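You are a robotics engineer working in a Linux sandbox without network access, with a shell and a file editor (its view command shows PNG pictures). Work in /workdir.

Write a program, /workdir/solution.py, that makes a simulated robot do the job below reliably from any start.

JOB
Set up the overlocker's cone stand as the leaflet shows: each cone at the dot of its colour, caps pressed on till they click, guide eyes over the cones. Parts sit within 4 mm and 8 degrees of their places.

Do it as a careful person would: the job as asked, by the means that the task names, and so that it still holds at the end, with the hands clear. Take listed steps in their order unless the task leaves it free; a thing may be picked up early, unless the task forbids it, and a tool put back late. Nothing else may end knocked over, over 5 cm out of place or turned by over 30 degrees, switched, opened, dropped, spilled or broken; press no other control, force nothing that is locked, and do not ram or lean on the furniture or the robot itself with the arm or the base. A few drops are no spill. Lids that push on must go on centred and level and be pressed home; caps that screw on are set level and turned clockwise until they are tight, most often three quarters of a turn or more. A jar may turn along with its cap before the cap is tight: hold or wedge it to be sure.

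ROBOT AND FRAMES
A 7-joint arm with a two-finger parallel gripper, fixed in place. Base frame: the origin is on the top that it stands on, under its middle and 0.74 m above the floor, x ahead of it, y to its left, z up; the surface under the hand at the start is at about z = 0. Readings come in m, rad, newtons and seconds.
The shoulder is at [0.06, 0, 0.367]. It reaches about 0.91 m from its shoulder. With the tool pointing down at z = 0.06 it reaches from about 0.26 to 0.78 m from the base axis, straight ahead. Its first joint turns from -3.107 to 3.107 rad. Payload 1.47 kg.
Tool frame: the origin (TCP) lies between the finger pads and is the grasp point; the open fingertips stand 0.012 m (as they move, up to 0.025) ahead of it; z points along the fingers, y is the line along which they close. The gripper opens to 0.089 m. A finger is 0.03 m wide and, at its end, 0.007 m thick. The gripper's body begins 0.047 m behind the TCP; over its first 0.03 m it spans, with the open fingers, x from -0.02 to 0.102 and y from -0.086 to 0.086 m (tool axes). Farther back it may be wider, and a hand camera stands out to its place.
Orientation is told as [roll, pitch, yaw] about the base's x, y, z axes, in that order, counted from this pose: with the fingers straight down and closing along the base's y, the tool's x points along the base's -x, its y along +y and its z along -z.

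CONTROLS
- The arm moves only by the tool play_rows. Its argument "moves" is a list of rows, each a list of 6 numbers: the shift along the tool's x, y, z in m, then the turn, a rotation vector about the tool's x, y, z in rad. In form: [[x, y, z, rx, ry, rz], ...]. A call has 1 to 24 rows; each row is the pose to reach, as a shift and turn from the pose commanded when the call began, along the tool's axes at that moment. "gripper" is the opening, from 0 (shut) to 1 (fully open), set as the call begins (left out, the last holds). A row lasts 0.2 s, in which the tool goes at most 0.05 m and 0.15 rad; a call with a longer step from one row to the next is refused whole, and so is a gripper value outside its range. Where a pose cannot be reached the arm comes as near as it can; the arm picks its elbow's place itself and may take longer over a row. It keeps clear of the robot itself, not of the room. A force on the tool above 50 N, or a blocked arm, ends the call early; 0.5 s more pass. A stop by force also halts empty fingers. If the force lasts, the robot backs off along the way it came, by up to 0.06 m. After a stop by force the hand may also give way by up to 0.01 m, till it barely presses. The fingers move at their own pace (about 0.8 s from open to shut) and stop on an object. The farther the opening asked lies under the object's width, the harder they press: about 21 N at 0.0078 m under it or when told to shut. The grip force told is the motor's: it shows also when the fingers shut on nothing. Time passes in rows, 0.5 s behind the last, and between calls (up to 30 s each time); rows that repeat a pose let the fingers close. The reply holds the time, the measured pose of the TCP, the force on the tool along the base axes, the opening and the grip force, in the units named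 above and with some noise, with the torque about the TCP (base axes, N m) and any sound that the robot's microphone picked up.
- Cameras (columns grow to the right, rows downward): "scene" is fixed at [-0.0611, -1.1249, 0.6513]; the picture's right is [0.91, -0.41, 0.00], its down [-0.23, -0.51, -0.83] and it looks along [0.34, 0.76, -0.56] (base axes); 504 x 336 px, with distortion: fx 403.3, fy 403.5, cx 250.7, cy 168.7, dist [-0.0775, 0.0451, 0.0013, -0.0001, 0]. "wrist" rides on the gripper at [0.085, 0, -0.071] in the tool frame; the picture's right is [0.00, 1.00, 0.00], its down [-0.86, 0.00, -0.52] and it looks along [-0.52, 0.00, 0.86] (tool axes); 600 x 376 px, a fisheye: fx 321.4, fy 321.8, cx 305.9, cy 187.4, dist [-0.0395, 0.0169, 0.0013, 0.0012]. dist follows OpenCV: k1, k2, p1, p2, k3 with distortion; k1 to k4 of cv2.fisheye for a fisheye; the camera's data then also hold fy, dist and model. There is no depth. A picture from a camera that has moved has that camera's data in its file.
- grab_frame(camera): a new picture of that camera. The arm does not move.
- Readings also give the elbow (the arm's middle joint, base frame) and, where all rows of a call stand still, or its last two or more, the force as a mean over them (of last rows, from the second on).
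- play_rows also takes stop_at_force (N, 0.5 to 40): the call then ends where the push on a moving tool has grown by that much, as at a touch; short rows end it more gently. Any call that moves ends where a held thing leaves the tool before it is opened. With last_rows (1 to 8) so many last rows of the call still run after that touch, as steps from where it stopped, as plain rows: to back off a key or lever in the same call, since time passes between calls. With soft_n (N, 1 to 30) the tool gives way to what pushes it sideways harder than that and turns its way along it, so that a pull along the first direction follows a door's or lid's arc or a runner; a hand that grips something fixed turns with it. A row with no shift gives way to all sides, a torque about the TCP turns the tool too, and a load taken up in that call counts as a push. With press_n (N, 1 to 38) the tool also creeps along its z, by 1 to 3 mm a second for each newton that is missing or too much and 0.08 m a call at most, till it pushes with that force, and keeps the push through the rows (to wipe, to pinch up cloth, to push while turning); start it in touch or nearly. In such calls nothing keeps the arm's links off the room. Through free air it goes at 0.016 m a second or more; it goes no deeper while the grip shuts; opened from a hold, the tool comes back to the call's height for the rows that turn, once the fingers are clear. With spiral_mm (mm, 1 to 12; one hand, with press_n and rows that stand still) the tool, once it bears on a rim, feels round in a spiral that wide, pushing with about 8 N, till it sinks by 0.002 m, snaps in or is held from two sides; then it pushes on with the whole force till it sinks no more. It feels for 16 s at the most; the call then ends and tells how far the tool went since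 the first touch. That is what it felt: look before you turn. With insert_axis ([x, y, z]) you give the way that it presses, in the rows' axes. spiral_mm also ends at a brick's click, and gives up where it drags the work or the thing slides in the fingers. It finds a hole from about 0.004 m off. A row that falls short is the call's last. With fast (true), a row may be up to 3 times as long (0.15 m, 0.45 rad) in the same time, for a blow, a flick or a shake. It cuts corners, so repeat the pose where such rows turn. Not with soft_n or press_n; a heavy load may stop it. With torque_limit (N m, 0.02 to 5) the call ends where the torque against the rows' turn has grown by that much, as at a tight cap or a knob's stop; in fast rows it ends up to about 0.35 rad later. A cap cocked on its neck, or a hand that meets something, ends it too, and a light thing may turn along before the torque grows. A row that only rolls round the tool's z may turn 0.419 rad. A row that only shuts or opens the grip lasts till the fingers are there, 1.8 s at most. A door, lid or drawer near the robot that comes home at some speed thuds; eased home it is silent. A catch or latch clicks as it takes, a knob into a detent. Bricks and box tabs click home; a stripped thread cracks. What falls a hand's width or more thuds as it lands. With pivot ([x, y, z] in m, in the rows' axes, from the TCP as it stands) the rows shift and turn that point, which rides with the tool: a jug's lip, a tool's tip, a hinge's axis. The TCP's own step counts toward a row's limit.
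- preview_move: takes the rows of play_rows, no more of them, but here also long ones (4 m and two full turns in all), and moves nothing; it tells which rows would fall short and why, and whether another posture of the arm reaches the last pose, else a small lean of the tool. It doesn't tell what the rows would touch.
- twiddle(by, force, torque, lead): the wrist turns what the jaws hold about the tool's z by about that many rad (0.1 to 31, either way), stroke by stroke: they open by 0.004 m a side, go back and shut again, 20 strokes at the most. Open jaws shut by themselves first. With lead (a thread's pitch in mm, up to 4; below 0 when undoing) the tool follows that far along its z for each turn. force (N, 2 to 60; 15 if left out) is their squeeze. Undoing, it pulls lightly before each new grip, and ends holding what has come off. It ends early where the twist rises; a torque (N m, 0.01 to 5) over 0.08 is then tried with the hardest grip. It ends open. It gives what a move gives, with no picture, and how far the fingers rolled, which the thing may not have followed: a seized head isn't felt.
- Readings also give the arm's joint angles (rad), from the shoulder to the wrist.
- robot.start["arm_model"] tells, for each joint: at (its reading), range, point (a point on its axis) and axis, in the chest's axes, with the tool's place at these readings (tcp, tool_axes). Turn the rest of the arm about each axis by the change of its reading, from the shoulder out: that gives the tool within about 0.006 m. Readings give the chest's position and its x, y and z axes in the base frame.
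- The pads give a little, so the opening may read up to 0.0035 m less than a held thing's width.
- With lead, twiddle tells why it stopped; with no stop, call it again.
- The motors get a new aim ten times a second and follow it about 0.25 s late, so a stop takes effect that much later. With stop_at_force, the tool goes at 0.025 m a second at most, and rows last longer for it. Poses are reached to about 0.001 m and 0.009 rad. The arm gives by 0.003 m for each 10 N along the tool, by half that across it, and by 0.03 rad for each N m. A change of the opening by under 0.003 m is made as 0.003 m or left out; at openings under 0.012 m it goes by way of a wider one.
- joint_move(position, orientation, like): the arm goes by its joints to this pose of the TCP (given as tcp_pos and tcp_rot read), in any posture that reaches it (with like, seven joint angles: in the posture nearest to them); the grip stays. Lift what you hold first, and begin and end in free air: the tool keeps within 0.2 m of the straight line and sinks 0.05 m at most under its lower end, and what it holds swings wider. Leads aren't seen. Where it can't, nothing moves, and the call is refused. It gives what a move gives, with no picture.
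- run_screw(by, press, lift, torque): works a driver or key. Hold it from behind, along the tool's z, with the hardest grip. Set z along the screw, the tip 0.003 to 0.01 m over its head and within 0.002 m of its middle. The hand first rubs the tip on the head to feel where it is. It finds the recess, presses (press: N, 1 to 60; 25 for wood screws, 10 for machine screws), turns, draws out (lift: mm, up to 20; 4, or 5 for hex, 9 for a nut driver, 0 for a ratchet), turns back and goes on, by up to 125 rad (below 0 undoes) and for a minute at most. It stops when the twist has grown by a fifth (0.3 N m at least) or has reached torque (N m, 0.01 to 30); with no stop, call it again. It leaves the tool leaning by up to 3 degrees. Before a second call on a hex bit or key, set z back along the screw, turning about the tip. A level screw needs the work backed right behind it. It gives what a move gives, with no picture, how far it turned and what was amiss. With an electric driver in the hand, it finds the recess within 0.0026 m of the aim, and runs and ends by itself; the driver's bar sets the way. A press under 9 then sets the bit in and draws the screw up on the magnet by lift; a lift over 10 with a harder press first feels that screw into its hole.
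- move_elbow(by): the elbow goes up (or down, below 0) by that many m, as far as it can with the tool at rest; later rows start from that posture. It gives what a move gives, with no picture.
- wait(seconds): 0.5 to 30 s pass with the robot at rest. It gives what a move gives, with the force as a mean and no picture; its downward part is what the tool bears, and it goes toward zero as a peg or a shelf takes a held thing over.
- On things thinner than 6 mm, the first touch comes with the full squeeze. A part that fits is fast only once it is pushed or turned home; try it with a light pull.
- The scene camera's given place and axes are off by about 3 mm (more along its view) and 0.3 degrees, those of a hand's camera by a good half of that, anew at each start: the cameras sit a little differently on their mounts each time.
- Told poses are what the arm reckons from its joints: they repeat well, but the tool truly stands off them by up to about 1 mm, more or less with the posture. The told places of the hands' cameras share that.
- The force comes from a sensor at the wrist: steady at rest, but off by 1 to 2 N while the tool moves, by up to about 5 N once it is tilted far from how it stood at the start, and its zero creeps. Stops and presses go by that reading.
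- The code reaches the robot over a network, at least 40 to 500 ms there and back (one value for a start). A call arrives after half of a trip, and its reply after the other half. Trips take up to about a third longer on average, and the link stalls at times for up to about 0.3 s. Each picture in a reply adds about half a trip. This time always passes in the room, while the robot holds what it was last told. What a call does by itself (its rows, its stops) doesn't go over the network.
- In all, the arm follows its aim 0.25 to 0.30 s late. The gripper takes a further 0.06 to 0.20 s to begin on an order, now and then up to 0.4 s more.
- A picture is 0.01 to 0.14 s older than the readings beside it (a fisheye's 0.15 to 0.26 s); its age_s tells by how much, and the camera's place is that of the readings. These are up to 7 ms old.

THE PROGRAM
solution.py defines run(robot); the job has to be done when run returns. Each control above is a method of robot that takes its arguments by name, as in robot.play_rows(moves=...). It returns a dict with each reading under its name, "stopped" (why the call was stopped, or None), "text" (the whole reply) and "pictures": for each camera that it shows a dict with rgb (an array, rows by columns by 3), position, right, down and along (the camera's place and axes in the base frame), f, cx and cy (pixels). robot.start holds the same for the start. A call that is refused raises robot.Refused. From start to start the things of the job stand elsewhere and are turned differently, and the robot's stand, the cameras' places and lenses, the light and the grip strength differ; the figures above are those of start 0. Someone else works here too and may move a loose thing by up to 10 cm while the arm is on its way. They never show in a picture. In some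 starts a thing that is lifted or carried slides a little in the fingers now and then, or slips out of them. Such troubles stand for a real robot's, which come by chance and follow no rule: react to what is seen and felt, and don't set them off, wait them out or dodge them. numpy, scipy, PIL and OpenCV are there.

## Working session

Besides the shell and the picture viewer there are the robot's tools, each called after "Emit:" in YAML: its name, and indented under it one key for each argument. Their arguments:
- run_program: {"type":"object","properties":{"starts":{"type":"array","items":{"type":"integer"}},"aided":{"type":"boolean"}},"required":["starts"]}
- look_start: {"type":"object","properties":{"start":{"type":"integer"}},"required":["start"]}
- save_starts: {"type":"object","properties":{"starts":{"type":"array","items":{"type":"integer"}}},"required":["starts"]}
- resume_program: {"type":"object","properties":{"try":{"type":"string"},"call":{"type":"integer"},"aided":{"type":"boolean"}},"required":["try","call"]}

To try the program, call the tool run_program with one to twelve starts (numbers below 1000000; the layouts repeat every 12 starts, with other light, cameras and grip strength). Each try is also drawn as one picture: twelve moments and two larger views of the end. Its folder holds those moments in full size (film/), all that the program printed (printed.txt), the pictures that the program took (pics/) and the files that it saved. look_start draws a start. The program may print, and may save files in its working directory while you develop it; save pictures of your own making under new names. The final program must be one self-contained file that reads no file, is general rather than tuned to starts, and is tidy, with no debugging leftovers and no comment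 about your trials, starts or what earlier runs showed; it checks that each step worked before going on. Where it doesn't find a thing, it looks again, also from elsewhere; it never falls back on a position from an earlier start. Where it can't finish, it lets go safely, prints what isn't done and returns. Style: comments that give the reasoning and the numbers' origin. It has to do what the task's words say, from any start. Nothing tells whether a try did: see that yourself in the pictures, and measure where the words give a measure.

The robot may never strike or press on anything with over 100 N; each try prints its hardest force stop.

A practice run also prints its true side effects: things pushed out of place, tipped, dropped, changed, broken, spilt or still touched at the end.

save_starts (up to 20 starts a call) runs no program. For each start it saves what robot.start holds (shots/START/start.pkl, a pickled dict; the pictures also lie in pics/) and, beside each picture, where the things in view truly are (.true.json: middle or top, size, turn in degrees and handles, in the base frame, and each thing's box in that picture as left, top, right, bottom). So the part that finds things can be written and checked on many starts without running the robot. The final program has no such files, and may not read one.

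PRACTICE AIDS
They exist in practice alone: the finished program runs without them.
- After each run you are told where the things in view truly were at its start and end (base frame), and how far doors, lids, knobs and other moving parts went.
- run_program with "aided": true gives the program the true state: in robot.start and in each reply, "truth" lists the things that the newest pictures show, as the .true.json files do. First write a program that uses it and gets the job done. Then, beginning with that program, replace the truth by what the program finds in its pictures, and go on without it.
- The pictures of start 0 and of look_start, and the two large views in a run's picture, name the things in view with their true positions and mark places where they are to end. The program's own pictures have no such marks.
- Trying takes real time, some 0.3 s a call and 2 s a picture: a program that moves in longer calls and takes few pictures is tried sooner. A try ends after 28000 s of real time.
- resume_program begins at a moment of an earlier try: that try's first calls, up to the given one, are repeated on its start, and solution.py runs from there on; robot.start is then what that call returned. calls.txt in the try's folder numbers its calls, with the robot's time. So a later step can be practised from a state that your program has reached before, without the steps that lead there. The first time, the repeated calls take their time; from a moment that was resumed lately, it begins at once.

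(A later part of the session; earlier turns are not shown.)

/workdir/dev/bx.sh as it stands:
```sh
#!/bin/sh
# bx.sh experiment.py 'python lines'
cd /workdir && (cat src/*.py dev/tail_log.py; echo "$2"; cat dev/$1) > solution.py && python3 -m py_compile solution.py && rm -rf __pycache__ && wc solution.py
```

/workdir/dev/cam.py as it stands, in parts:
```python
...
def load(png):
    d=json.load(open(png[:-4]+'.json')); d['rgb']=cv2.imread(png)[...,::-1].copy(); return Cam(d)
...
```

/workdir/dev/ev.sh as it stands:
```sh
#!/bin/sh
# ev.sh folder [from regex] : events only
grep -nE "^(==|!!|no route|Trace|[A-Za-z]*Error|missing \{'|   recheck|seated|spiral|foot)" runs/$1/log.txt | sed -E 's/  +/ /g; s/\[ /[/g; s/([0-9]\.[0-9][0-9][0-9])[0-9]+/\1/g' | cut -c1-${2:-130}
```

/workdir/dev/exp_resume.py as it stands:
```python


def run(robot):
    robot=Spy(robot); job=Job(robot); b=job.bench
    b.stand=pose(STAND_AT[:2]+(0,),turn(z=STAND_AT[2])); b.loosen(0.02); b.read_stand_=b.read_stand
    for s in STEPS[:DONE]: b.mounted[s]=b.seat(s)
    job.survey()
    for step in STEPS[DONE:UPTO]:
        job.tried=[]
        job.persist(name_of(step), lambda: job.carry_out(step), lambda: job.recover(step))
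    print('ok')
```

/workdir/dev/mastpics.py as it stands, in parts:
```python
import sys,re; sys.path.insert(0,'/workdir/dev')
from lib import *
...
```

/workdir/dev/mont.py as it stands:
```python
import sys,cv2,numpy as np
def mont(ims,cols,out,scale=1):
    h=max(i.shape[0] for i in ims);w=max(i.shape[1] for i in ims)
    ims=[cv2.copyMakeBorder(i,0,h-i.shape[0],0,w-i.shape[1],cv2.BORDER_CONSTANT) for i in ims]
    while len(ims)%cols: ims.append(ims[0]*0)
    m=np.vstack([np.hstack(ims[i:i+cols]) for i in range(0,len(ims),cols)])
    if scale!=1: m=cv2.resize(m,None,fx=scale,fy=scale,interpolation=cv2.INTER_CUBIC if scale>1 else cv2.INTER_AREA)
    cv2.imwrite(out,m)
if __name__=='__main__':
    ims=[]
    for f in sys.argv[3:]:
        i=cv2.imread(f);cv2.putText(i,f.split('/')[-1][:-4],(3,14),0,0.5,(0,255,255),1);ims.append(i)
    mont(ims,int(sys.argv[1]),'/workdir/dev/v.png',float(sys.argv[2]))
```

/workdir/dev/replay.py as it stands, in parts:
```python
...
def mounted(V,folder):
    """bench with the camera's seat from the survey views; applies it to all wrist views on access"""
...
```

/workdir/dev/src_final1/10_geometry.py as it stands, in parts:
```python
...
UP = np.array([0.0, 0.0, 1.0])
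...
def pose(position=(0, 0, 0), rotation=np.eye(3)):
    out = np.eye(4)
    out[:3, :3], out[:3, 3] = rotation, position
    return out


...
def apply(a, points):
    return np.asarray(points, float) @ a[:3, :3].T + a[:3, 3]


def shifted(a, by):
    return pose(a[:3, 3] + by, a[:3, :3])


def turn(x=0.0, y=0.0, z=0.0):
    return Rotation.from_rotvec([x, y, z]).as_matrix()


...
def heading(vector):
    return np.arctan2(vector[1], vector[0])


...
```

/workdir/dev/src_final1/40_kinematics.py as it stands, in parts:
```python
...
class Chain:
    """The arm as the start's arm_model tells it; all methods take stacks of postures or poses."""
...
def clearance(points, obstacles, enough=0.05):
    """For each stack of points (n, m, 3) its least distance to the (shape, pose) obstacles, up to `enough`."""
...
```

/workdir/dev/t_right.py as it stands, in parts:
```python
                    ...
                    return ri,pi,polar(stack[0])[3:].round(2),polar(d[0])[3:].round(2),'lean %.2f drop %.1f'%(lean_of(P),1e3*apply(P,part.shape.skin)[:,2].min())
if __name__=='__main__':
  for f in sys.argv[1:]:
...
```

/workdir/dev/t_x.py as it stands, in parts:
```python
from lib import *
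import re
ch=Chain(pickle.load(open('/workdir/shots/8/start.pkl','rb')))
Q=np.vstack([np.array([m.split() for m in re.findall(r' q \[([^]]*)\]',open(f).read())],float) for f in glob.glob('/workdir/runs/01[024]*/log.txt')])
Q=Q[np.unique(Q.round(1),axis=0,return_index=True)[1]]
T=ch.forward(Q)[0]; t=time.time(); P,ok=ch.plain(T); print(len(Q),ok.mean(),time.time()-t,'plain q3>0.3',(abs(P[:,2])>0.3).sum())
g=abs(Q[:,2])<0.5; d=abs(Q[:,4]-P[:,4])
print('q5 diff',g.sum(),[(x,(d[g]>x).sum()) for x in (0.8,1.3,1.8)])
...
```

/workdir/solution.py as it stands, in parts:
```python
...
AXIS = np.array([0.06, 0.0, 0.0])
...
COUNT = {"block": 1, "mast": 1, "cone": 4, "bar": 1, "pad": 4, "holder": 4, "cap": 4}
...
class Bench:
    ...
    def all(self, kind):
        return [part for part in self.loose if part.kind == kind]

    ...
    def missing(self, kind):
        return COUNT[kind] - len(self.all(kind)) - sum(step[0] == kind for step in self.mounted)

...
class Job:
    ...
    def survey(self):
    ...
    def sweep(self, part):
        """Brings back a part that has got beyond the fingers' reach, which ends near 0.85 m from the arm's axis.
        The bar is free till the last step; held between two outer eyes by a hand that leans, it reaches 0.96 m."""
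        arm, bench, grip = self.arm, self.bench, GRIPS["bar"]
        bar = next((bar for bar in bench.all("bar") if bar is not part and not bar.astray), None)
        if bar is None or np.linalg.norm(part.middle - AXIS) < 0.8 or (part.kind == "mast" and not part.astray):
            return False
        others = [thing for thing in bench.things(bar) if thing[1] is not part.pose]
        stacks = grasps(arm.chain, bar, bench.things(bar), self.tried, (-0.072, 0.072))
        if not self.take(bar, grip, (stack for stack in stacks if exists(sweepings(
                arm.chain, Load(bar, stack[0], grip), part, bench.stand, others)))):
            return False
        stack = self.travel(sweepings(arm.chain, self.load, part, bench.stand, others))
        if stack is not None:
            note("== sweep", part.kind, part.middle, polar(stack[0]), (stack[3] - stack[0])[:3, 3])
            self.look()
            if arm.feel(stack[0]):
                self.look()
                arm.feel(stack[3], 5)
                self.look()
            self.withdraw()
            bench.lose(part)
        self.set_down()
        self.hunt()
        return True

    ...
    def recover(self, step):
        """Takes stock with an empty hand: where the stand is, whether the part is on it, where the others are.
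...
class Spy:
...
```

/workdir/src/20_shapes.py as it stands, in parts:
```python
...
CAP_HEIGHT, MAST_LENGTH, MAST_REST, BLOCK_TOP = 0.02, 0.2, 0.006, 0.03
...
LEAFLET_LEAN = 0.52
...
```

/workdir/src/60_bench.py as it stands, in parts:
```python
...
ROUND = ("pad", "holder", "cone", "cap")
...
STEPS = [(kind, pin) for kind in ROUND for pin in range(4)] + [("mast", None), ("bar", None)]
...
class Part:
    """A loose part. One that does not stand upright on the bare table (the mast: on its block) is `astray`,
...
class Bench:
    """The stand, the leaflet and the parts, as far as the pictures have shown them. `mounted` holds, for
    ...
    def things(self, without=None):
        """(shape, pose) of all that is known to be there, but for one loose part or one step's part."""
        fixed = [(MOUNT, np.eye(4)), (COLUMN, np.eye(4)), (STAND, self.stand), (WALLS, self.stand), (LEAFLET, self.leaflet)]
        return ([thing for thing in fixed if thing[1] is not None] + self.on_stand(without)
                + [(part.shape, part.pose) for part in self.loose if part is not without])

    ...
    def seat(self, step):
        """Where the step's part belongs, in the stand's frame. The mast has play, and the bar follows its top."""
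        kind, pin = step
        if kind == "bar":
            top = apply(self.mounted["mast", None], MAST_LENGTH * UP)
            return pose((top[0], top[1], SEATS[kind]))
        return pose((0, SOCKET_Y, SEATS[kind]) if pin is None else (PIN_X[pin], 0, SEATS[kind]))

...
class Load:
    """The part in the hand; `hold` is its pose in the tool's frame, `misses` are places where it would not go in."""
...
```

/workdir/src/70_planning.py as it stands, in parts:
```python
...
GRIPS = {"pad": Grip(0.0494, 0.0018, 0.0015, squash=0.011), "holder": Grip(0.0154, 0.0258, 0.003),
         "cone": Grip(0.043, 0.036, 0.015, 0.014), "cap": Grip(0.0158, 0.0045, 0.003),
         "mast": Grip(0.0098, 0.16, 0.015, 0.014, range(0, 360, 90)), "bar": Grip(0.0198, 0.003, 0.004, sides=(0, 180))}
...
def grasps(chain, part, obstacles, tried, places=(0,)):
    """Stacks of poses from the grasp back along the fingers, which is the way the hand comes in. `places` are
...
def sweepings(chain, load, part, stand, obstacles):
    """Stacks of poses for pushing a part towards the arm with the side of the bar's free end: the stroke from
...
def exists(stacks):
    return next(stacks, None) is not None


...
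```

Emit:
resume_program:
  try: "034_start109"
  call: 400

```text
start 109: the program ran to its end; ended at 1103 s after 164 calls; force stops 0; side effects: none; picture: runs/036_start109/film.png
truly, at the start (base frame, m): felt pad middle [0.545, 0.243, 0.004], turned -151.0 degrees; cone holder middle [0.517, 0.313, 0.019], turned -115.0 degrees; thread cone middle [0.398, -0.208, 0.038], turned -151.0 degrees; felt pad middle [0.31, -0.089, 0.004], turned -133.0 degrees; cone holder middle [0.255, -0.038, 0.019], turned -168.0 degrees; thread cone middle [0.303, -0.255, 0.038], turned -145.0 degrees; felt pad middle [0.681, 0.271, 0.004], turned -160.0 degrees; cone holder middle [0.631, 0.326, 0.019], turned -164.0 degrees; thread cone middle [0.667, 0.146, 0.038], turned -120.0 degrees; felt pad middle [0.341, -0.162, 0.004], turned -134.0 degrees; cone holder middle [0.206, -0.105, 0.019], turned -166.0 degrees; thread cone middle [0.736, 0.194, 0.038], turned -150.0 degrees; mast middle [0.181, -0.222, 0.106], turned -140.0 degrees; thread guide bar middle [0.337, 0.134, 0.009], turned -143.0 degrees; cone cap middle [0.603, 0.451, 0.01], turned -136.0 degrees; cone cap middle [0.675, 0.381, 0.01], turned -126.0 degrees
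truly, at the end (base frame, m): thread cone middle [0.536, 0.112, 0.06], turned -106.0 degrees; thread cone middle [0.485, 0.061, 0.06], turned -85.0 degrees; thread cone middle [0.435, 0.011, 0.06], turned -139.0 degrees; thread cone middle [0.383, -0.04, 0.06], turned -166.0 degrees; mast middle [0.489, 0.006, 0.114], turned -45.0 degrees; thread guide bar middle [0.474, 0.021, 0.209], turned -135.0 degrees; cone cap middle [0.434, 0.011, 0.109], turned -151.0 degrees; cone cap middle [0.484, 0.062, 0.109], turned -141.0 degrees; cone cap middle [0.535, 0.113, 0.109], turned -178.0 degrees; cone cap middle [0.383, -0.04, 0.109], turned -79.0 degrees; stand base middle [0.463, 0.033, 0.058], turned -135.0 degrees; leaflet middle [0.693, -0.117, 0.133], turned -141.0 degrees
cap on pin 4: no cap is to be seen where the hand can take it
ok
```

```bash
cd /workdir; dev/ev.sh 036_start109 | head -40; grep -n -A22 "^== sweep" runs/036_start109/log.txt | cut -c1-150 | head -60; ls runs/036_start109/pics | tr '\n' ' '
```

```text
42:no route True [-0.921 0.328 0.335 0. -0.172 0. ]
43:no route True [-0.921 0.328 0.335 0. -0.172 0. ]
44:no route True [-0.921 0.328 0.335 0. -0.172 0. ]
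63:!! setback cap on pin 4 no cap is to be seen where the hand can take it
98:== fetch bar [0.351 0.117 -0. ] [0.435 0.392 0.032 0.206 0.65 0. ] 
111:== sweep cap [0.905 0.185 0.01 ] [0.377 0.782 0.034 2.270 0.651 -0.002 ] [-0.028 -0.053 0. ]
123:== set down bar [0.408 0.177 0.032] [0.470 0.390 0.032 0.571 0.651 -0.002 ] 0.0
127:missing {'bar': 1, 'cap': 1}
201:== fetch cap [0.886 0.145 -0. ] [0.176 0.829 0.032 -0.176 -0.8 0. ] 
212:== place cap [0.383 -0.040 0.099] [-0.155 0.322 0.131 1.201 -0.801 0.002 ] foot 0.099
218:foot [0.377 -0.304 15.220]
221:spiral [-0.040 0.535 1.272]
226:seated ('cap', 3) support 0.97 seen 0.87 [0.472 0.336 1.854] 0.014
237:== press ('cap', 3)
248:== fetch mast [0.181 -0.221 0.006 ] [-1.068 0.254 0.193 0.186 0.201 0.002] 
260:== place mast [0.489 0.005 0.014] [0.016 0.430 0.201 0.766 0.202 -0.000] foot 0.014
267:foot [0.362 0.693 0.069]
272:seated ('mast', None) support 0.87 seen 0.83 [0.932 0.764 0.670] 0.012
277:== fetch bar [0.369 0.108 0. ] [0.337 0.327 0.028 0.708 -0. 0. ] 
289:== place bar [0.488 0.004 0.200] [0.011 0.428 0.228 0.769 -0.002 0.003 ] foot 0.200
296:foot [-0.733 0.661 -0.598]
301:seated ('bar', None) support 0.92 seen 0.60 [0.206 0.018 1.003 ] 0.017
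111:== sweep cap [0.9056 0.1855 0.01  ] [ 0.3772  0.7823  0.0349  2.2702  0.651  -0.002 ] [-0.0282 -0.053   0.    ]
112-  63 grab_frame {'camera': 'wrist'} 
113-  64 play_rows 15 {'stop_at_force': 3.0} 893.0 [0.7872, 0.2885, 0.0352] [0.004, -0.653, -0.496] F [-1.0, 1.9, -0.8] w 0.02 22.2 q [ 0.42  1.49  0.
114-  65 grab_frame {'camera': 'wrist'} 
115-  66 play_rows 15 {'stop_at_force': 5} 897.3 [0.7593, 0.2347, 0.0346] [0.004, -0.653, -0.496] F [-1.3, 1.9, -0.3] w 0.02 22.2 q [ 0.3   1.21  0.2 
116-  67 grab_frame {'camera': 'wrist'} 
117-  68 play_rows 5  899.5 [0.7588, 0.2355, 0.0991] [0.002, -0.653, -0.496] F [-1.1, 2.1, -0.4] w 0.02 22.2 q [ 0.27  1.06  0.23  1.25 -1.18  0.74 -1
118-  69 preview_move  {'every row is in reach': ''}
119-  70 play_rows 9  904.1 [0.5804, 0.2185, 0.179] [0.003, -0.649, -1.3] F [0.3, 0.6, -1.1] w 0.02 22.1 q [ 0.42  0.68  0.25  1.6  -0.8   1.28 -0.8 ]
120-  71 play_rows 9  906.7 [0.4085, 0.177, 0.1086] [0.002, -0.654, -2.099] F [0.1, 0.1, -0.8] w 0.02 22.3 q [ 0.37  0.59  0.26  1.95 -0.41  1.27 -0.1
121-  72 play_rows 4  908.3 [0.4084, 0.1772, 0.0731] [0.002, -0.654, -2.099] F [0.11, 0.05, -1.34] w 0.02 22.3 q [ 0.38  0.67  0.25  1.94 -0.43  1.21 
122-elbow room 0.045
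123-== set down bar [0.4083 0.1772 0.0329] [ 0.4707  0.3908  0.0329  0.571   0.651  -0.002 ] 0.0
124-  73 play_rows 14 {'stop_at_force': 3.0} 911.9 [0.4086, 0.1772, 0.0333] [0.002, -0.654, -2.099] F [-0.1, -0.2, -1.0] w 0.02 21.9 q [ 0.4   0.77  0
125-  74 play_rows 2 {'gripper': 0.38} 913.5 [0.4086, 0.1772, 0.0334] [0.002, -0.654, -2.099] F [-0.1, -0.28, -0.3] w 0.0337 0.0 q [ 0.4   0.77  0.22 
126-  75 play_rows 6  915.5 [0.4081, 0.1769, 0.1174] [0.002, -0.653, -2.1] F [-0.2, -0.2, -0.3] w 0.0337 0.1 q [ 0.37  0.57  0.26  1.96 -0.4   1.29 -0
127-missing {'bar': 1, 'cap': 1}
128-  76 preview_move  {'every row is in reach': ''}
129-  77 play_rows 9 {'gripper': 1.0} 919.4 [0.4918, 0.1769, 0.3092] [0.0, -0.331, -2.419] F [-0.8, 0.0, 0.2] w 0.0884 0.1 q [ 0.24  0.27  0.22  1.73 
130-  78 play_rows 9 {'gripper': 1.0} 922.7 [0.6839, 0.1264, 0.3092] [0.002, 0.393, 3.14] F [-1.6, 1.2, 0.5] w 0.0884 0.1 q [ 0.19  0.33  0.04  1.81 -
131-  79 play_rows 8 {'gripper': 1.0} 925.1 [0.7888, 0.0703, 0.3095] [0.003, 0.79, 2.735] F [-0.9, 1.62, -0.34] w 0.0884 0.0 q [ 0.47  0.59 -0.41  1.6
132-elbow room 0.045
133-  80 grab_frame {'camera': 'wrist'} 
451_wrist.json 451_wrist.png 461_wrist.json 461_wrist.png 467_wrist.json 467_wrist.png 471_wrist.json 471_wrist.png 474_wrist.json 474_wrist.png 480_wrist.json 480_wrist.png 484_wrist.json 484_wrist.png 494_wrist.json 494_wrist.png 502_wrist.json 502_wrist.png 507_wrist.json 507_wrist.png 517_wrist.json 517_wrist.png 519_wrist.json 519_wrist.png 521_wrist.json 521_wrist.png 535_wrist.json 535_wrist.png 541_wrist.json 541_wrist.png 545_wrist.json 545_wrist.png 549_wrist.json 549_wrist.png 557_wrist.json 557_wrist.png 565_wrist.json 565_wrist.png 572_wrist.json 572_wrist.png 588_wrist.json 588_wrist.png 597_wrist.json 597_wrist.png 603_wrist.json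 603_wrist.png 607_wrist.json 607_wrist.png 616_wrist.json 616_wrist.png 622_wrist.json 622_wrist.png 
```

View /workdir/runs/036_start109/film.png

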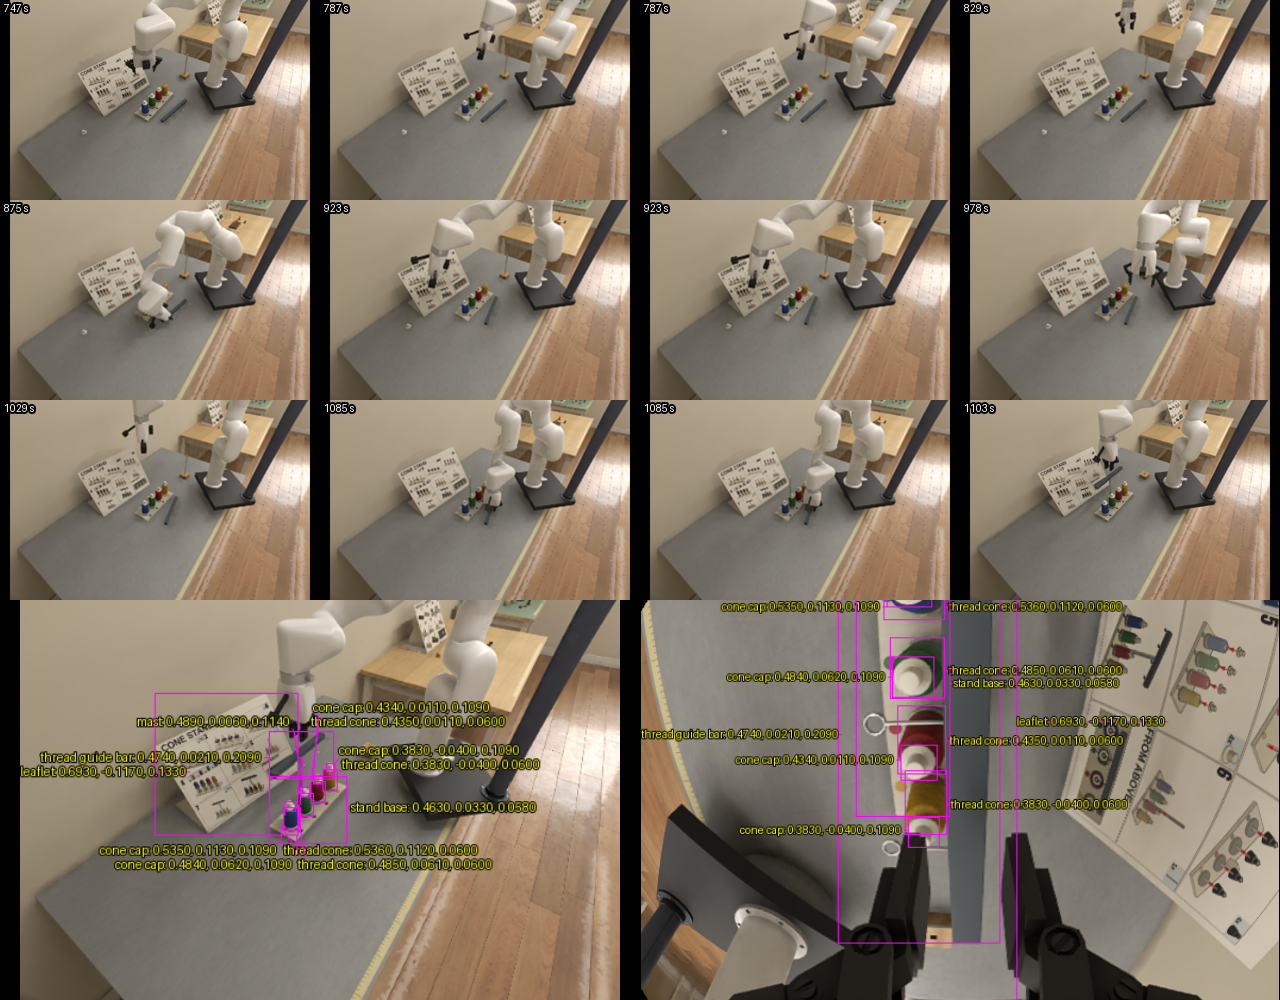

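```bash
cd /workdir; sed -n 208,222p runs/030_start88/calls.txt; dev/bx.sh exp_resume.py "STAND_AT=(0.299,-0.350,np.radians(-90)); DONE=9; UPTO=12"
```

```text
208 365.3 s grab_frame
209 366.7 s play_rows
210 370.1 s play_rows
211 371.6 s play_rows
212 373.4 s play_rows
213 375.0 s play_rows
214 376.6 s play_rows
215 376.9 s preview_move
216 379.6 s play_rows
217 381.8 s play_rows
218 383.2 s joint_move
219 383.6 s preview_move
220 386.1 s play_rows
221 388.6 s play_rows
222 388.9 s grab_frame
  2022  14560 113158 solution.py
```

Emit:
resume_program:
  try: "030_start88"
  call: 216

```text
start 88: the program crashed; ended at 754 s after 166 calls; force stops 0; side effects: none; picture: runs/037_start88/film.png
truly, at the start (base frame, m): felt pad middle [0.282, -0.131, 0.004], turned -91.0 degrees; cone holder middle [0.182, -0.158, 0.019], turned -54.0 degrees; thread cone middle [0.412, -0.531, 0.038], turned -93.0 degrees; felt pad middle [0.323, -0.554, 0.004], turned -102.0 degrees; cone holder middle [0.157, -0.525, 0.019], turned -72.0 degrees; thread cone middle [0.494, -0.628, 0.038], turned -80.0 degrees; felt pad middle [0.274, -0.039, 0.004], turned -119.0 degrees; cone holder middle [0.163, -0.035, 0.019], turned -98.0 degrees; thread cone middle [0.398, -0.153, 0.038], turned -87.0 degrees; felt pad middle [0.275, -0.692, 0.004], turned -68.0 degrees; cone holder middle [0.162, -0.59, 0.019], turned -73.0 degrees; thread cone middle [0.43, -0.05, 0.038], turned -68.0 degrees; mast middle [0.112, -0.742, 0.106], turned -94.0 degrees; thread guide bar middle [0.184, -0.356, 0.009], turned -95.0 degrees; cone cap middle [0.183, 0.077, 0.01], turned -81.0 degrees; cone cap middle [0.362, -0.07, 0.01], turned -106.0 degrees
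truly, at the end (base frame, m): felt pad middle [0.299, -0.242, 0.018], turned -71.0 degrees; thread cone middle [0.3, -0.241, 0.06], turned -78.0 degrees; felt pad middle [0.299, -0.314, 0.018], turned -101.0 degrees; cone holder middle [0.299, -0.314, 0.041], turned -57.0 degrees; thread cone middle [0.664, -0.643, 0.022], turned -18.0 degrees; felt pad middle [0.299, -0.458, 0.018], turned -164.0 degrees; cone holder middle [0.299, -0.459, 0.041], turned -143.0 degrees; thread cone middle [0.398, -0.153, 0.038], turned -87.0 degrees; felt pad middle [0.299, -0.386, 0.018], turned -73.0 degrees; cone holder middle [0.3, -0.386, 0.041], turned -58.0 degrees; thread cone middle [0.43, -0.05, 0.038], turned -68.0 degrees; mast middle [0.112, -0.742, 0.106], turned -94.0 degrees; thread guide bar middle [0.184, -0.356, 0.009], turned -95.0 degrees; cone cap middle [0.183, 0.077, 0.01], turned -81.0 degrees; cone cap middle [0.362, -0.07, 0.01], turned -106.0 degrees; cone cap middle [0.233, 0.061, 0.01], turned -77.0 degrees
cone on pin 2: no cone is to be seen where the hand can take it
cone on pin 2: no cone is to be seen where the hand can take it
cone on pin 2: no cone is to be seen where the hand can take it
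cone on pin 2: no cone is to be seen where the hand can take it
cone on pin 2: no cone is to be seen where the hand can take it
cone on pin 2: no cone is to be seen where the hand can take it
cone on pin 2: no cone is to be seen where the hand can take it
Traceback (most recent call last):
  File "solution.py", line 2021, in run
    job.persist(name_of(step), lambda: job.carry_out(step), lambda: job.recover(step))
    ~~~~~~~~~~~^^^^^^^^^^^^^^^^^^^^^^^^^^^^^^^^^^^^^^^^^^^^^^^^^^^^^^^^^^^^^^^^^^^^^^^
  File "solution.py", line 1948, in persist
    raise Setback(f"{what} failed {TRIES} times")
<run_path>.Setback: cone on pin 2 failed 7 times
```

```bash
cd /workdir; dev/ev.sh 037_start88 | head -30; grep -vE "^ +[0-9]+ (play_rows|preview|grab|joint)|elbow room|sight stand|^swing" runs/037_start88/log.txt | head -40 | cut -c1-170
```

```text
86:missing {'cone': 1}
87:missing {'cone': 1}
88:missing {'cone': 1}
96:no route True [-0.595 0.346 0.332 0.594 -0.212 0. ]
97:no route True [-0.552 0.337 0.334 0.301 -0.192 0. ]
98:no route True [-0.500 0.334 0.334 0. -0.185 0. ]
154:missing {'cone': 1}
155:no route True [-1.226 0.749 0.325 -1.776 -0.329 0. ]
213:!! setback cone on pin 2 no cone is to be seen where the hand can take it
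247:!! setback cone on pin 2 no cone is to be seen where the hand can take it
273:!! setback cone on pin 2 no cone is to be seen where the hand can take it
299:!! setback cone on pin 2 no cone is to be seen where the hand can take it
325:!! setback cone on pin 2 no cone is to be seen where the hand can take it
354:!! setback cone on pin 2 no cone is to be seen where the hand can take it
380:!! setback cone on pin 2 no cone is to be seen where the hand can take it
hues [ 115.4607 -139.2932    4.2541  -78.0156] leaflet 0.9709618874773139
   confirm block [ 0.1129 -0.7421] moved 5.0 3 support 0.92 like 0.80
   mast in block 0.7703180212014135 0.36005089058524176 [ 0.1129 -0.7421  0.0062] [-0. -0.]
   confirm cone [ 0.6447 -0.6475] moved 12.1 3 support 0.37 like 0.92
   confirm cone [ 0.4289 -0.0497] moved 6.0 2 support 0.90 like 0.90
   confirm cone [ 0.3976 -0.152 ] moved 9.1 2 support 0.89 like 0.83
   confirm cone [ 0.3976 -0.152 ] moved 9.0 2 support 0.88 like 0.83
   confirm cone [ 0.1264 -0.6908] moved 9.3 4 support 0.29 like 0.16
   confirm cone [ 0.3951 -0.1016] moved 6.0 2 support 0.22 like 0.42
   confirm cone [ 0.4241 -0.1152] moved 21.9 2 support 0.16 like 0.17
   confirm cone [ 0.2736 -0.226 ] moved 20.7 5 support 0.29 like 0.00
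   confirm cone [ 0.4233 -0.0771] moved 20.3 2 support 0.23 like 0.31
   confirm cone [ 0.453  -0.0577] moved 17.1 2 support 0.19 like 0.28
   confirm bar [ 0.2042 -0.3572] moved 8.5 6 support 0.95 like 0.81
   hole -0.010445356
   confirm bar [ 0.1984 -0.4289] moved 23.8 5 support 0.64 like 0.48
   hole -0.013767481
   confirm bar [ 0.1984 -0.4288] moved 20.8 5 support 0.63 like 0.48
   hole -0.01387167
   confirm bar [ 0.21   -0.2864] moved 20.8 5 support 0.65 like 0.46
   hole -0.012517929
   confirm cap [ 0.3615 -0.0691] moved 4.6 2 support 0.91 like 0.82
   confirm cap [0.2326 0.0616] moved 6.2 4 support 0.90 like 0.84
   confirm cap [0.3327 0.03  ] moved 1.7 2 support 0.90 like 0.76
   confirm cap [ 0.6785 -0.5164] moved 6.0 1 support 0.52 like 0.71
   confirm cap [0.1817 0.0772] moved 7.7 4 support 0.90 like 0.39
   confirm cap [0.1818 0.0773] moved 19.1 2 support 0.85 like 0.39
   confirm cap [ 0.6592 -0.6782] moved 8.1 3 support 0.58 like 0.19
   confirm cap [ 0.6847 -0.6874] moved 19.2 3 support 0.40 like 0.06
   confirm cap [0.1067 0.0909] moved 16.8 1 support 0.08 like 0.08
missing {'cone': 1}
missing {'cone': 1}
missing {'cone': 1}
no route True [-0.5952  0.3464  0.3327  0.5944 -0.2122  0.    ]
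no route True [-0.552   0.3374  0.3341  0.3012 -0.1924  0.    ]
no route True [-0.5008  0.3342  0.3345  0.     -0.1855  0.    ]
   confirm block [ 0.1126 -0.7424] moved 0.5 2 support 0.97 like 0.93
   confirm cone [ 0.4291 -0.0497] moved 0.2 2 support 0.87 like 0.83
   confirm cone [ 0.3977 -0.152 ] moved 0.1 4 support 0.91 like 0.92
   confirm bar [ 0.2041 -0.3572] moved 0.1 3 support 0.92 like 0.76
```

View /workdir/runs/037_start88/film.png

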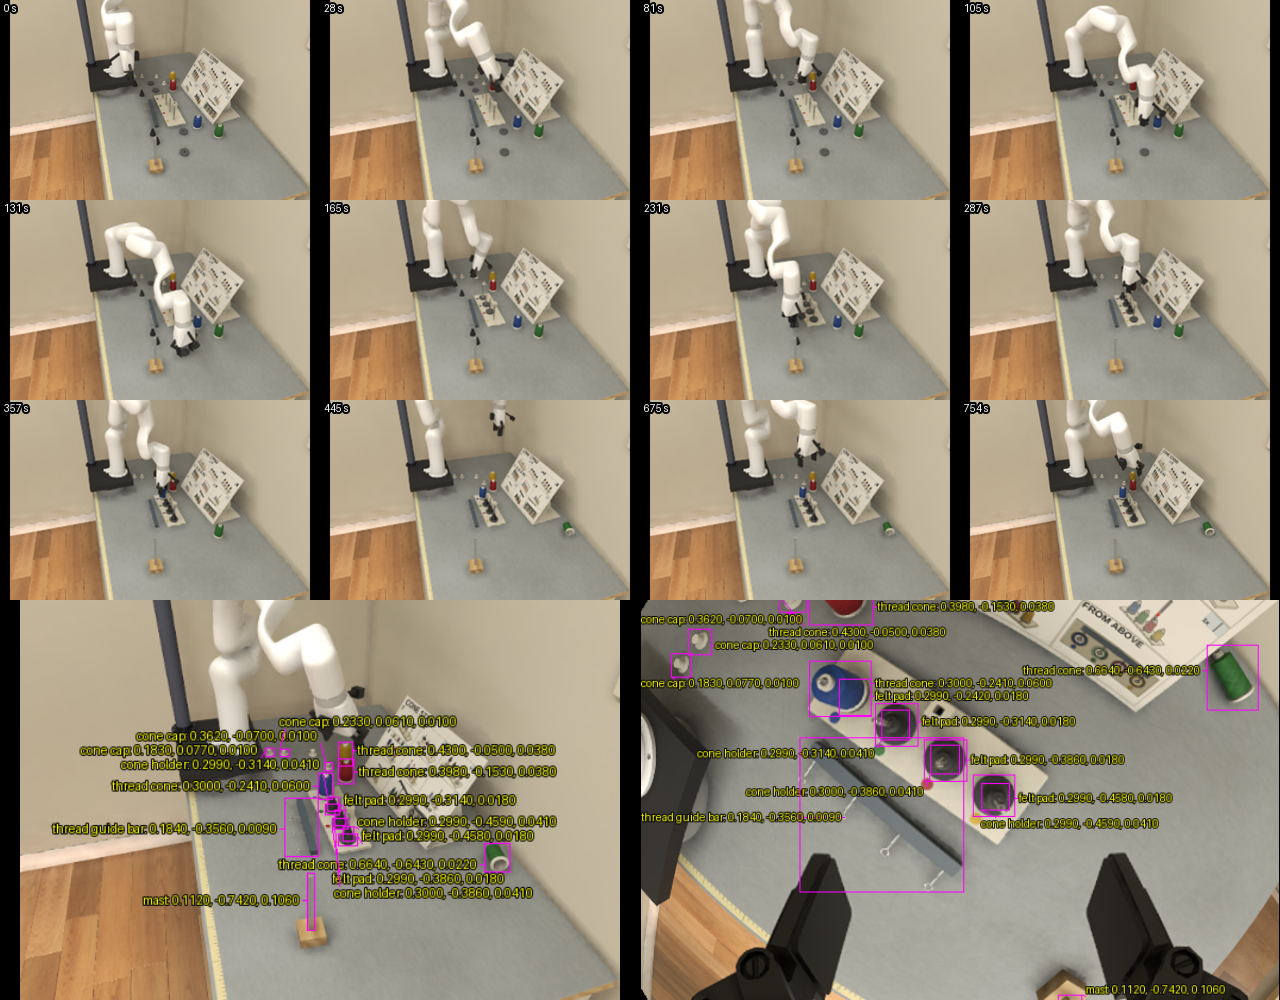

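```bash
cd /workdir; cat runs/0[23]*/printed.txt | grep -E "not where it was|did not shut" | sed -E 's/ on pin [0-9]//' | sort | uniq -c | sort -rn; ls runs | grep -cE '^0[23]'; cat > dev/exp_sweep.py <<'E'


def run(robot):
    robot=Spy(robot); job=Job(robot); b=job.bench
    job.survey()
    for kind in ('cone','pad','holder','cap'):
        part=max(b.all(kind),key=lambda p: np.linalg.norm(p.middle-AXIS))
        m=part.middle; job.tried=[]
        try: ok=job.sweep(part)
        except Setback as why:
            print(kind,'setback',why); job.recover((kind,0)); continue
        new=min(b.all(kind),key=lambda p: np.linalg.norm(p.middle-m),default=None)
        print(kind, 'r %.3f'%np.linalg.norm((m-AXIS)[:2]), ok, None if new is None else ((new.middle-m).round(3), 'r %.3f'%np.linalg.norm((new.middle-AXIS)[:2]), new.astray), {k:b.missing(k) for k in COUNT if b.missing(k)})
E
dev/bx.sh exp_sweep.py ""; sed -i 's/np.linalg.norm(part.middle - AXIS) < 0.8 or/np.linalg.norm(part.middle - AXIS) < 0.6 or/' solution.py; grep -c "< 0.6 or" solution.py
```

```text
     15 pad: the fingers did not shut on the part
      7 holder: the fingers did not shut on the part
      5 pad: a part is not where it was
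      3 holder: a part is not where it was
      3 cone: the fingers did not shut on the part
      1 pad: the stand is not where it was
      1 cone: a part is not where it was
      1 cap: the fingers did not shut on the part
82
  2024  14580 113388 solution.py
1
```

Emit:
run_program:
  starts: [5,6,7,10]

```text
start 5: the program ran to its end; ended at 177 s after 78 calls; force stops 0; side effects: none; picture: runs/038_start5/film.png
truly, at the start (base frame, m): felt pad middle [0.59, 0.292, 0.004], turned -145.0 degrees; cone holder middle [0.515, 0.345, 0.019], turned -121.0 degrees; thread cone middle [0.341, -0.093, 0.038], turned -136.0 degrees; felt pad middle [0.25, 0.035, 0.004], turned -142.0 degrees; cone holder middle [0.224, 0.166, 0.019], turned -123.0 degrees; thread cone middle [0.295, -0.158, 0.038], turned -165.0 degrees; felt pad middle [0.638, 0.391, 0.004], turned -134.0 degrees; cone holder middle [0.492, 0.46, 0.019], turned -159.0 degrees; thread cone middle [0.695, 0.17, 0.038], turned -106.0 degrees; felt pad middle [0.232, -0.048, 0.004], turned -130.0 degrees; cone holder middle [0.157, -0.064, 0.019], turned -126.0 degrees; thread cone middle [0.749, 0.257, 0.038], turned -118.0 degrees; mast middle [0.224, -0.211, 0.106], turned -149.0 degrees; thread guide bar middle [0.374, 0.258, 0.009], turned -132.0 degrees; cone cap middle [0.583, 0.467, 0.01], turned -153.0 degrees; cone cap middle [0.74, 0.464, 0.01], turned -122.0 degrees
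truly, at the end (base frame, m): felt pad middle [0.59, 0.292, 0.004], turned -145.0 degrees; cone holder middle [0.515, 0.345, 0.019], turned -121.0 degrees; thread cone middle [0.341, -0.093, 0.038], turned -136.0 degrees; felt pad middle [0.25, 0.035, 0.004], turned -142.0 degrees; cone holder middle [0.224, 0.166, 0.019], turned -123.0 degrees; thread cone middle [0.295, -0.158, 0.038], turned -165.0 degrees; felt pad middle [0.638, 0.391, 0.004], turned -134.0 degrees; cone holder middle [0.391, 0.368, 0.019], turned -150.0 degrees; thread cone middle [0.695, 0.17, 0.038], turned -106.0 degrees; felt pad middle [0.232, -0.048, 0.004], turned -130.0 degrees; cone holder middle [0.157, -0.064, 0.019], turned -126.0 degrees; thread cone middle [0.749, 0.257, 0.038], turned -118.0 degrees; mast middle [0.224, -0.211, 0.106], turned -149.0 degrees; thread guide bar middle [0.358, 0.315, 0.009], turned -150.0 degrees; cone cap middle [0.583, 0.467, 0.01], turned -153.0 degrees; cone cap middle [0.74, 0.464, 0.01], turned -122.0 degrees
cone r 0.735 False (array([0., 0., 0.]), 'r 0.735', False) {}
pad r 0.698 False (array([0., 0., 0.]), 'r 0.698', False) {}
holder r 0.632 True (array([ 0.023, -0.115,  0.   ]), 'r 0.571', False) {}
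cap r 0.823 False (array([0., 0., 0.]), 'r 0.823', False) {}

start 6: the program ran to its end; ended at 50 s after 36 calls; force stops 0; side effects: none; picture: runs/038_start6/film.png
truly, at the start (base frame, m): felt pad middle [0.364, -0.073, 0.004], turned -37.0 degrees; cone holder middle [0.253, -0.066, 0.019], turned -16.0 degrees; thread cone middle [0.734, -0.203, 0.038], turned -64.0 degrees; felt pad middle [0.647, -0.287, 0.004], turned -72.0 degrees; cone holder middle [0.565, -0.387, 0.019], turned -48.0 degrees; thread cone middle [0.824, -0.29, 0.038], turned -78.0 degrees; felt pad middle [0.386, 0.079, 0.004], turned -34.0 degrees; cone holder middle [0.28, 0.016, 0.019], turned -45.0 degrees; thread cone middle [0.486, 0.104, 0.038], turned -45.0 degrees; felt pad middle [0.734, -0.313, 0.004], turned -46.0 degrees; cone holder middle [0.679, -0.356, 0.019], turned -26.0 degrees; thread cone middle [0.435, 0.227, 0.038], turned -10.0 degrees; mast middle [0.716, -0.493, 0.106], turned -80.0 degrees; thread guide bar middle [0.462, -0.253, 0.009], turned -37.0 degrees; cone cap middle [0.16, -0.08, 0.01], turned -54.0 degrees; cone cap middle [0.205, 0.118, 0.01], turned -67.0 degrees
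truly, at the end (base frame, m): felt pad middle [0.364, -0.073, 0.004], turned -37.0 degrees; cone holder middle [0.253, -0.066, 0.019], turned -16.0 degrees; thread cone middle [0.734, -0.203, 0.038], turned -64.0 degrees; felt pad middle [0.647, -0.287, 0.004], turned -72.0 degrees; cone holder middle [0.565, -0.387, 0.019], turned -48.0 degrees; thread cone middle [0.824, -0.29, 0.038], turned -78.0 degrees; felt pad middle [0.386, 0.079, 0.004], turned -34.0 degrees; cone holder middle [0.28, 0.016, 0.019], turned -45.0 degrees; thread cone middle [0.486, 0.104, 0.038], turned -45.0 degrees; felt pad middle [0.734, -0.313, 0.004], turned -46.0 degrees; cone holder middle [0.679, -0.356, 0.019], turned -26.0 degrees; thread cone middle [0.435, 0.227, 0.038], turned -10.0 degrees; mast middle [0.716, -0.493, 0.106], turned -80.0 degrees; thread guide bar middle [0.462, -0.253, 0.009], turned -37.0 degrees; cone cap middle [0.16, -0.08, 0.01], turned -54.0 degrees; cone cap middle [0.205, 0.118, 0.01], turned -67.0 degrees
cone r 0.817 False (array([0., 0., 0.]), 'r 0.817', False) {}
pad r 0.743 False (array([0., 0., 0.]), 'r 0.743', False) {}
holder r 0.714 False (array([0., 0., 0.]), 'r 0.714', False) {}
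cap r 0.391 False (array([0., 0., 0.]), 'r 0.391', False) {}

start 7: the program ran to its end; ended at 56 s after 35 calls; force stops 0; side effects: none; picture: runs/038_start7/film.png
truly, at the start (base frame, m): felt pad middle [0.321, -0.033, 0.004], turned -26.0 degrees; cone holder middle [0.249, -0.064, 0.019], turned -75.0 degrees; thread cone middle [0.73, -0.192, 0.038], turned -63.0 degrees; felt pad middle [0.656, -0.26, 0.004], turned -50.0 degrees; cone holder middle [0.544, -0.331, 0.019], turned -16.0 degrees; thread cone middle [0.819, -0.287, 0.038], turned -68.0 degrees; felt pad middle [0.328, 0.082, 0.004], turned -25.0 degrees; cone holder middle [0.25, 0.047, 0.019], turned -66.0 degrees; thread cone middle [0.423, 0.11, 0.038], turned -51.0 degrees; felt pad middle [0.767, -0.362, 0.004], turned -18.0 degrees; cone holder middle [0.628, -0.349, 0.019], turned -73.0 degrees; thread cone middle [0.408, 0.202, 0.038], turned -45.0 degrees; mast middle [0.728, -0.454, 0.106], turned -81.0 degrees; thread guide bar middle [0.442, -0.192, 0.009], turned -50.0 degrees; cone cap middle [0.208, -0.008, 0.01], turned -47.0 degrees; cone cap middle [0.356, 0.162, 0.01], turned -55.0 degrees
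truly, at the end (base frame, m): felt pad middle [0.321, -0.033, 0.004], turned -26.0 degrees; cone holder middle [0.249, -0.064, 0.019], turned -75.0 degrees; thread cone middle [0.73, -0.192, 0.038], turned -63.0 degrees; felt pad middle [0.656, -0.26, 0.004], turned -50.0 degrees; cone holder middle [0.544, -0.331, 0.019], turned -16.0 degrees; thread cone middle [0.819, -0.287, 0.038], turned -68.0 degrees; felt pad middle [0.328, 0.082, 0.004], turned -25.0 degrees; cone holder middle [0.25, 0.047, 0.019], turned -66.0 degrees; thread cone middle [0.423, 0.11, 0.038], turned -51.0 degrees; felt pad middle [0.767, -0.362, 0.004], turned -18.0 degrees; cone holder middle [0.628, -0.349, 0.019], turned -73.0 degrees; thread cone middle [0.408, 0.202, 0.038], turned -45.0 degrees; mast middle [0.728, -0.454, 0.106], turned -81.0 degrees; thread guide bar middle [0.442, -0.192, 0.009], turned -50.0 degrees; cone cap middle [0.208, -0.008, 0.01], turned -47.0 degrees; cone cap middle [0.356, 0.162, 0.01], turned -55.0 degrees
cone r 0.810 False (array([0., 0., 0.]), 'r 0.810', False) {}
pad r 0.794 False (array([0., 0., 0.]), 'r 0.794', False) {}
holder r 0.666 False (array([0., 0., 0.]), 'r 0.666', False) {}
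cap r 0.336 False (array([0., 0., 0.]), 'r 0.336', False) {}

start 10: the program ran to its end; ended at 46 s after 33 calls; force stops 0; side effects: none; picture: runs/038_start10/film.png
truly, at the start (base frame, m): felt pad middle [0.554, 0.369, 0.004], turned -136.0 degrees; cone holder middle [0.489, 0.44, 0.019], turned -161.0 degrees; thread cone middle [0.384, -0.039, 0.038], turned -114.0 degrees; felt pad middle [0.297, 0.051, 0.004], turned -133.0 degrees; cone holder middle [0.247, 0.118, 0.019], turned -112.0 degrees; thread cone middle [0.311, -0.093, 0.038], turned -159.0 degrees; felt pad middle [0.648, 0.382, 0.004], turned -118.0 degrees; cone holder middle [0.606, 0.436, 0.019], turned -163.0 degrees; thread cone middle [0.672, 0.27, 0.038], turned -123.0 degrees; felt pad middle [0.243, -0.046, 0.004], turned -140.0 degrees; cone holder middle [0.16, -0.001, 0.019], turned -137.0 degrees; thread cone middle [0.73, 0.335, 0.038], turned -139.0 degrees; mast middle [0.232, -0.145, 0.106], turned -132.0 degrees; thread guide bar middle [0.347, 0.259, 0.009], turned -117.0 degrees; cone cap middle [0.51, 0.547, 0.01], turned -107.0 degrees; cone cap middle [0.619, 0.567, 0.01], turned -114.0 degrees
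truly, at the end (base frame, m): felt pad middle [0.554, 0.369, 0.004], turned -136.0 degrees; cone holder middle [0.489, 0.44, 0.019], turned -161.0 degrees; thread cone middle [0.384, -0.039, 0.038], turned -114.0 degrees; felt pad middle [0.297, 0.051, 0.004], turned -133.0 degrees; cone holder middle [0.247, 0.118, 0.019], turned -112.0 degrees; thread cone middle [0.311, -0.093, 0.038], turned -159.0 degrees; felt pad middle [0.648, 0.382, 0.004], turned -118.0 degrees; cone holder middle [0.606, 0.436, 0.019], turned -163.0 degrees; thread cone middle [0.672, 0.27, 0.038], turned -123.0 degrees; felt pad middle [0.243, -0.046, 0.004], turned -140.0 degrees; cone holder middle [0.16, -0.001, 0.019], turned -137.0 degrees; thread cone middle [0.73, 0.335, 0.038], turned -139.0 degrees; mast middle [0.232, -0.145, 0.106], turned -132.0 degrees; thread guide bar middle [0.347, 0.259, 0.009], turned -117.0 degrees; cone cap middle [0.51, 0.547, 0.01], turned -107.0 degrees; cone cap middle [0.619, 0.567, 0.01], turned -114.0 degrees
cone r 0.749 False (array([0., 0., 0.]), 'r 0.749', False) {}
pad r 0.702 False (array([0., 0., 0.]), 'r 0.702', False) {}
holder r 0.699 False (array([0., 0., 0.]), 'r 0.699', False) {}
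cap r 0.826 False (array([0., 0., 0.]), 'r 0.826', False) {}
```

```bash
cd /workdir; nproc; cat > /tmp/mc.py <<'E'
import sys; sys.path.insert(0,'/workdir/dev')
import os; os.environ['OMP_NUM_THREADS']='1'; os.environ['OPENBLAS_NUM_THREADS']='1'
from lib import *
from multiprocessing import Pool
KIND={'felt pad':'pad','cone holder':'holder','thread cone':'cone','cone cap':'cap','thread guide bar':'bar','mast':'mast'}
def layout(s):
    T={}
    for f in glob.glob(f'/workdir/shots/{s}/pics/*true.json'):
        for t in json.load(open(f))['things']:
            if 'centre' in t: T[(t['name'],tuple(t['centre']))]=t
    return list(T.values())
def one(s):
    rng=np.random.default_rng(s); chain=Chain(pickle.load(open(f'/workdir/shots/{s}/start.pkl','rb')))
    T=layout(s); b=Bench(); parts=[]
    for t in T:
        ax=turn(z=np.radians(t['yaw'])); c=np.array(t['centre'])*[1,1,0]
        if t['name']=='stand base': b.stand=pose(c-ax@(0,0.0047,0),ax)
        elif t['name']=='leaflet': b.leaflet=pose(c-ax@(0,0.074,0),ax@turn(x=-LEAFLET_LEAN))
        elif t['name'] in KIND:
            k=KIND[t['name']]
            parts.append(Part(k,pose(c+(ax@(0,0.02,0) if k=='bar' else 0)+(MAST_REST*UP if k=='mast' else 0),ax)))
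            if k=='mast': parts.append(Part('block',pose(c,ax)))
    out=[]
    if b.stand is None: return out
    order=list(ROUND)+['mast','block','bar']
    for p in parts:
        if p.kind not in ROUND or np.linalg.norm(p.middle-AXIS)<0.745: continue
        home=p.pose.copy()
        b.loose=[q for q in parts if order.index(q.kind)>order.index(p.kind)]+[p]
        b.mounted={}
        for st in STEPS[:4*order.index(p.kind)+3]: b.mounted[st]=b.seat(st)
        bar=(b.all('bar') or [None])[0]
        if bar is None: continue
        for a in np.radians(range(0,360,20)):
            p.pose=shifted(home,turn(z=a)@(rng.uniform(0.06,0.1),0,0))
            r=np.linalg.norm((p.middle-AXIS)[:2])
            if r<0.83 or clearance(apply(p.pose,p.shape.skin)[None],b.things(p),0.03)[0]<0.003: continue
            if exists(grasps(chain,p,b.things(p),[])): continue
            others=[t for t in b.things(bar) if t[1] is not p.pose]; t0=time.time()
            G=list(grasps(chain,bar,b.things(bar),[],(-0.072,0.072)))
            ok=any(exists(sweepings(chain,Load(bar,g[0],GRIPS['bar']),p,b.stand,others)) for g in G)
            out.append((s,p.kind,round(float(r),3),len(G),ok,round(time.time()-t0)))
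        p.pose=home
    return out
if __name__=='__main__':
    R=sum(Pool(4).map(one,range(12)),[])
    for r in R: print(r)
    print(len(R),sum(r[4] for r in R))
E
timeout 550 python3 /tmp/mc.py | tr '\n' ' '
```

```text
2
0 0 
```

```bash
cd /workdir; python3 - <<'E'
import json,glob
for f in glob.glob('/workdir/shots/6/pics/*true.json'):
    for t in json.load(open(f))['things']:
        if t['name'] not in ('felt pad','cone holder','thread cone','cone cap'): print({k:v for k,v in t.items() if k!='box'})
E
```

```text
{'name': 'mast', 'centre': [0.716, -0.493, 0.106], 'size': [0.01, 0.01, 0.2], 'yaw': -80.0, 'tilt': 0, 'foot_top_z': [0.006, 0.206]}
{'name': 'thread guide bar', 'centre': [0.462, -0.253, 0.009], 'size': [0.244, 0.06, 0.018], 'yaw': -37.0, 'tilt': 0, 'foot_top_z': [0.0, 0.018]}
{'name': 'mast', 'centre': [0.716, -0.493, 0.106], 'size': [0.01, 0.01, 0.2], 'yaw': -80.0, 'tilt': 0, 'foot_top_z': [0.006, 0.206]}
{'name': 'thread guide bar', 'centre': [0.462, -0.253, 0.009], 'size': [0.244, 0.06, 0.018], 'yaw': -37.0, 'tilt': 0, 'foot_top_z': [0.0, 0.018]}
```

```bash
cd /workdir; python3 - <<'E'
s=open('/tmp/mc.py').read()
s=s.replace("    out=[]\n    if b.stand is None: return out\n","""    out=[]
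    import re
    f=[g for g in glob.glob('/workdir/runs/030_start*') if int(g.split('start')[-1])%12==s][0]
    P=[np.array(m.split(),float) for m in re.findall(r'== place pad \\[([^\\]]*)\\]',open(f+'/log.txt').read())]
    b.stand=pose((P[0]+P[-1])/2*[1,1,0],turn(z=heading(P[-1]-P[0]))); b.leaflet=b.stand@pose((0,0.19,0.005),turn(x=-LEAFLET_LEAN))
""").replace('Pool(4)','Pool(2)')
open('/tmp/mc.py','w').write(s)
E
timeout 570 python3 /tmp/mc.py | tr '\n' ' '
```

```text
multiprocessing.pool.RemoteTraceback: 
"""
Traceback (most recent call last):
  File "/tmp/mc.py", line 25, in one
    f=[g for g in glob.glob('/workdir/runs/030_start*') if int(g.split('start')[-1])%12==s][0]
      ~~~~~~~~~~~~~~~~~~~~~~~~~~~~~~~~~~~~~~~~~~~~~~~~~~~~~~~~~~~~~~~~~~~~~~~~~~~~~~~~~~~~~^^^
IndexError: list index out of range
"""

The above exception was the direct cause of the following exception:

Traceback (most recent call last):
  File "/tmp/mc.py", line 49, in <module>
    R=sum(Pool(2).map(one,range(12)),[])
          ~~~~~~~~~~~^^^^^^^^^^^^^^^
IndexError: list index out of range
```

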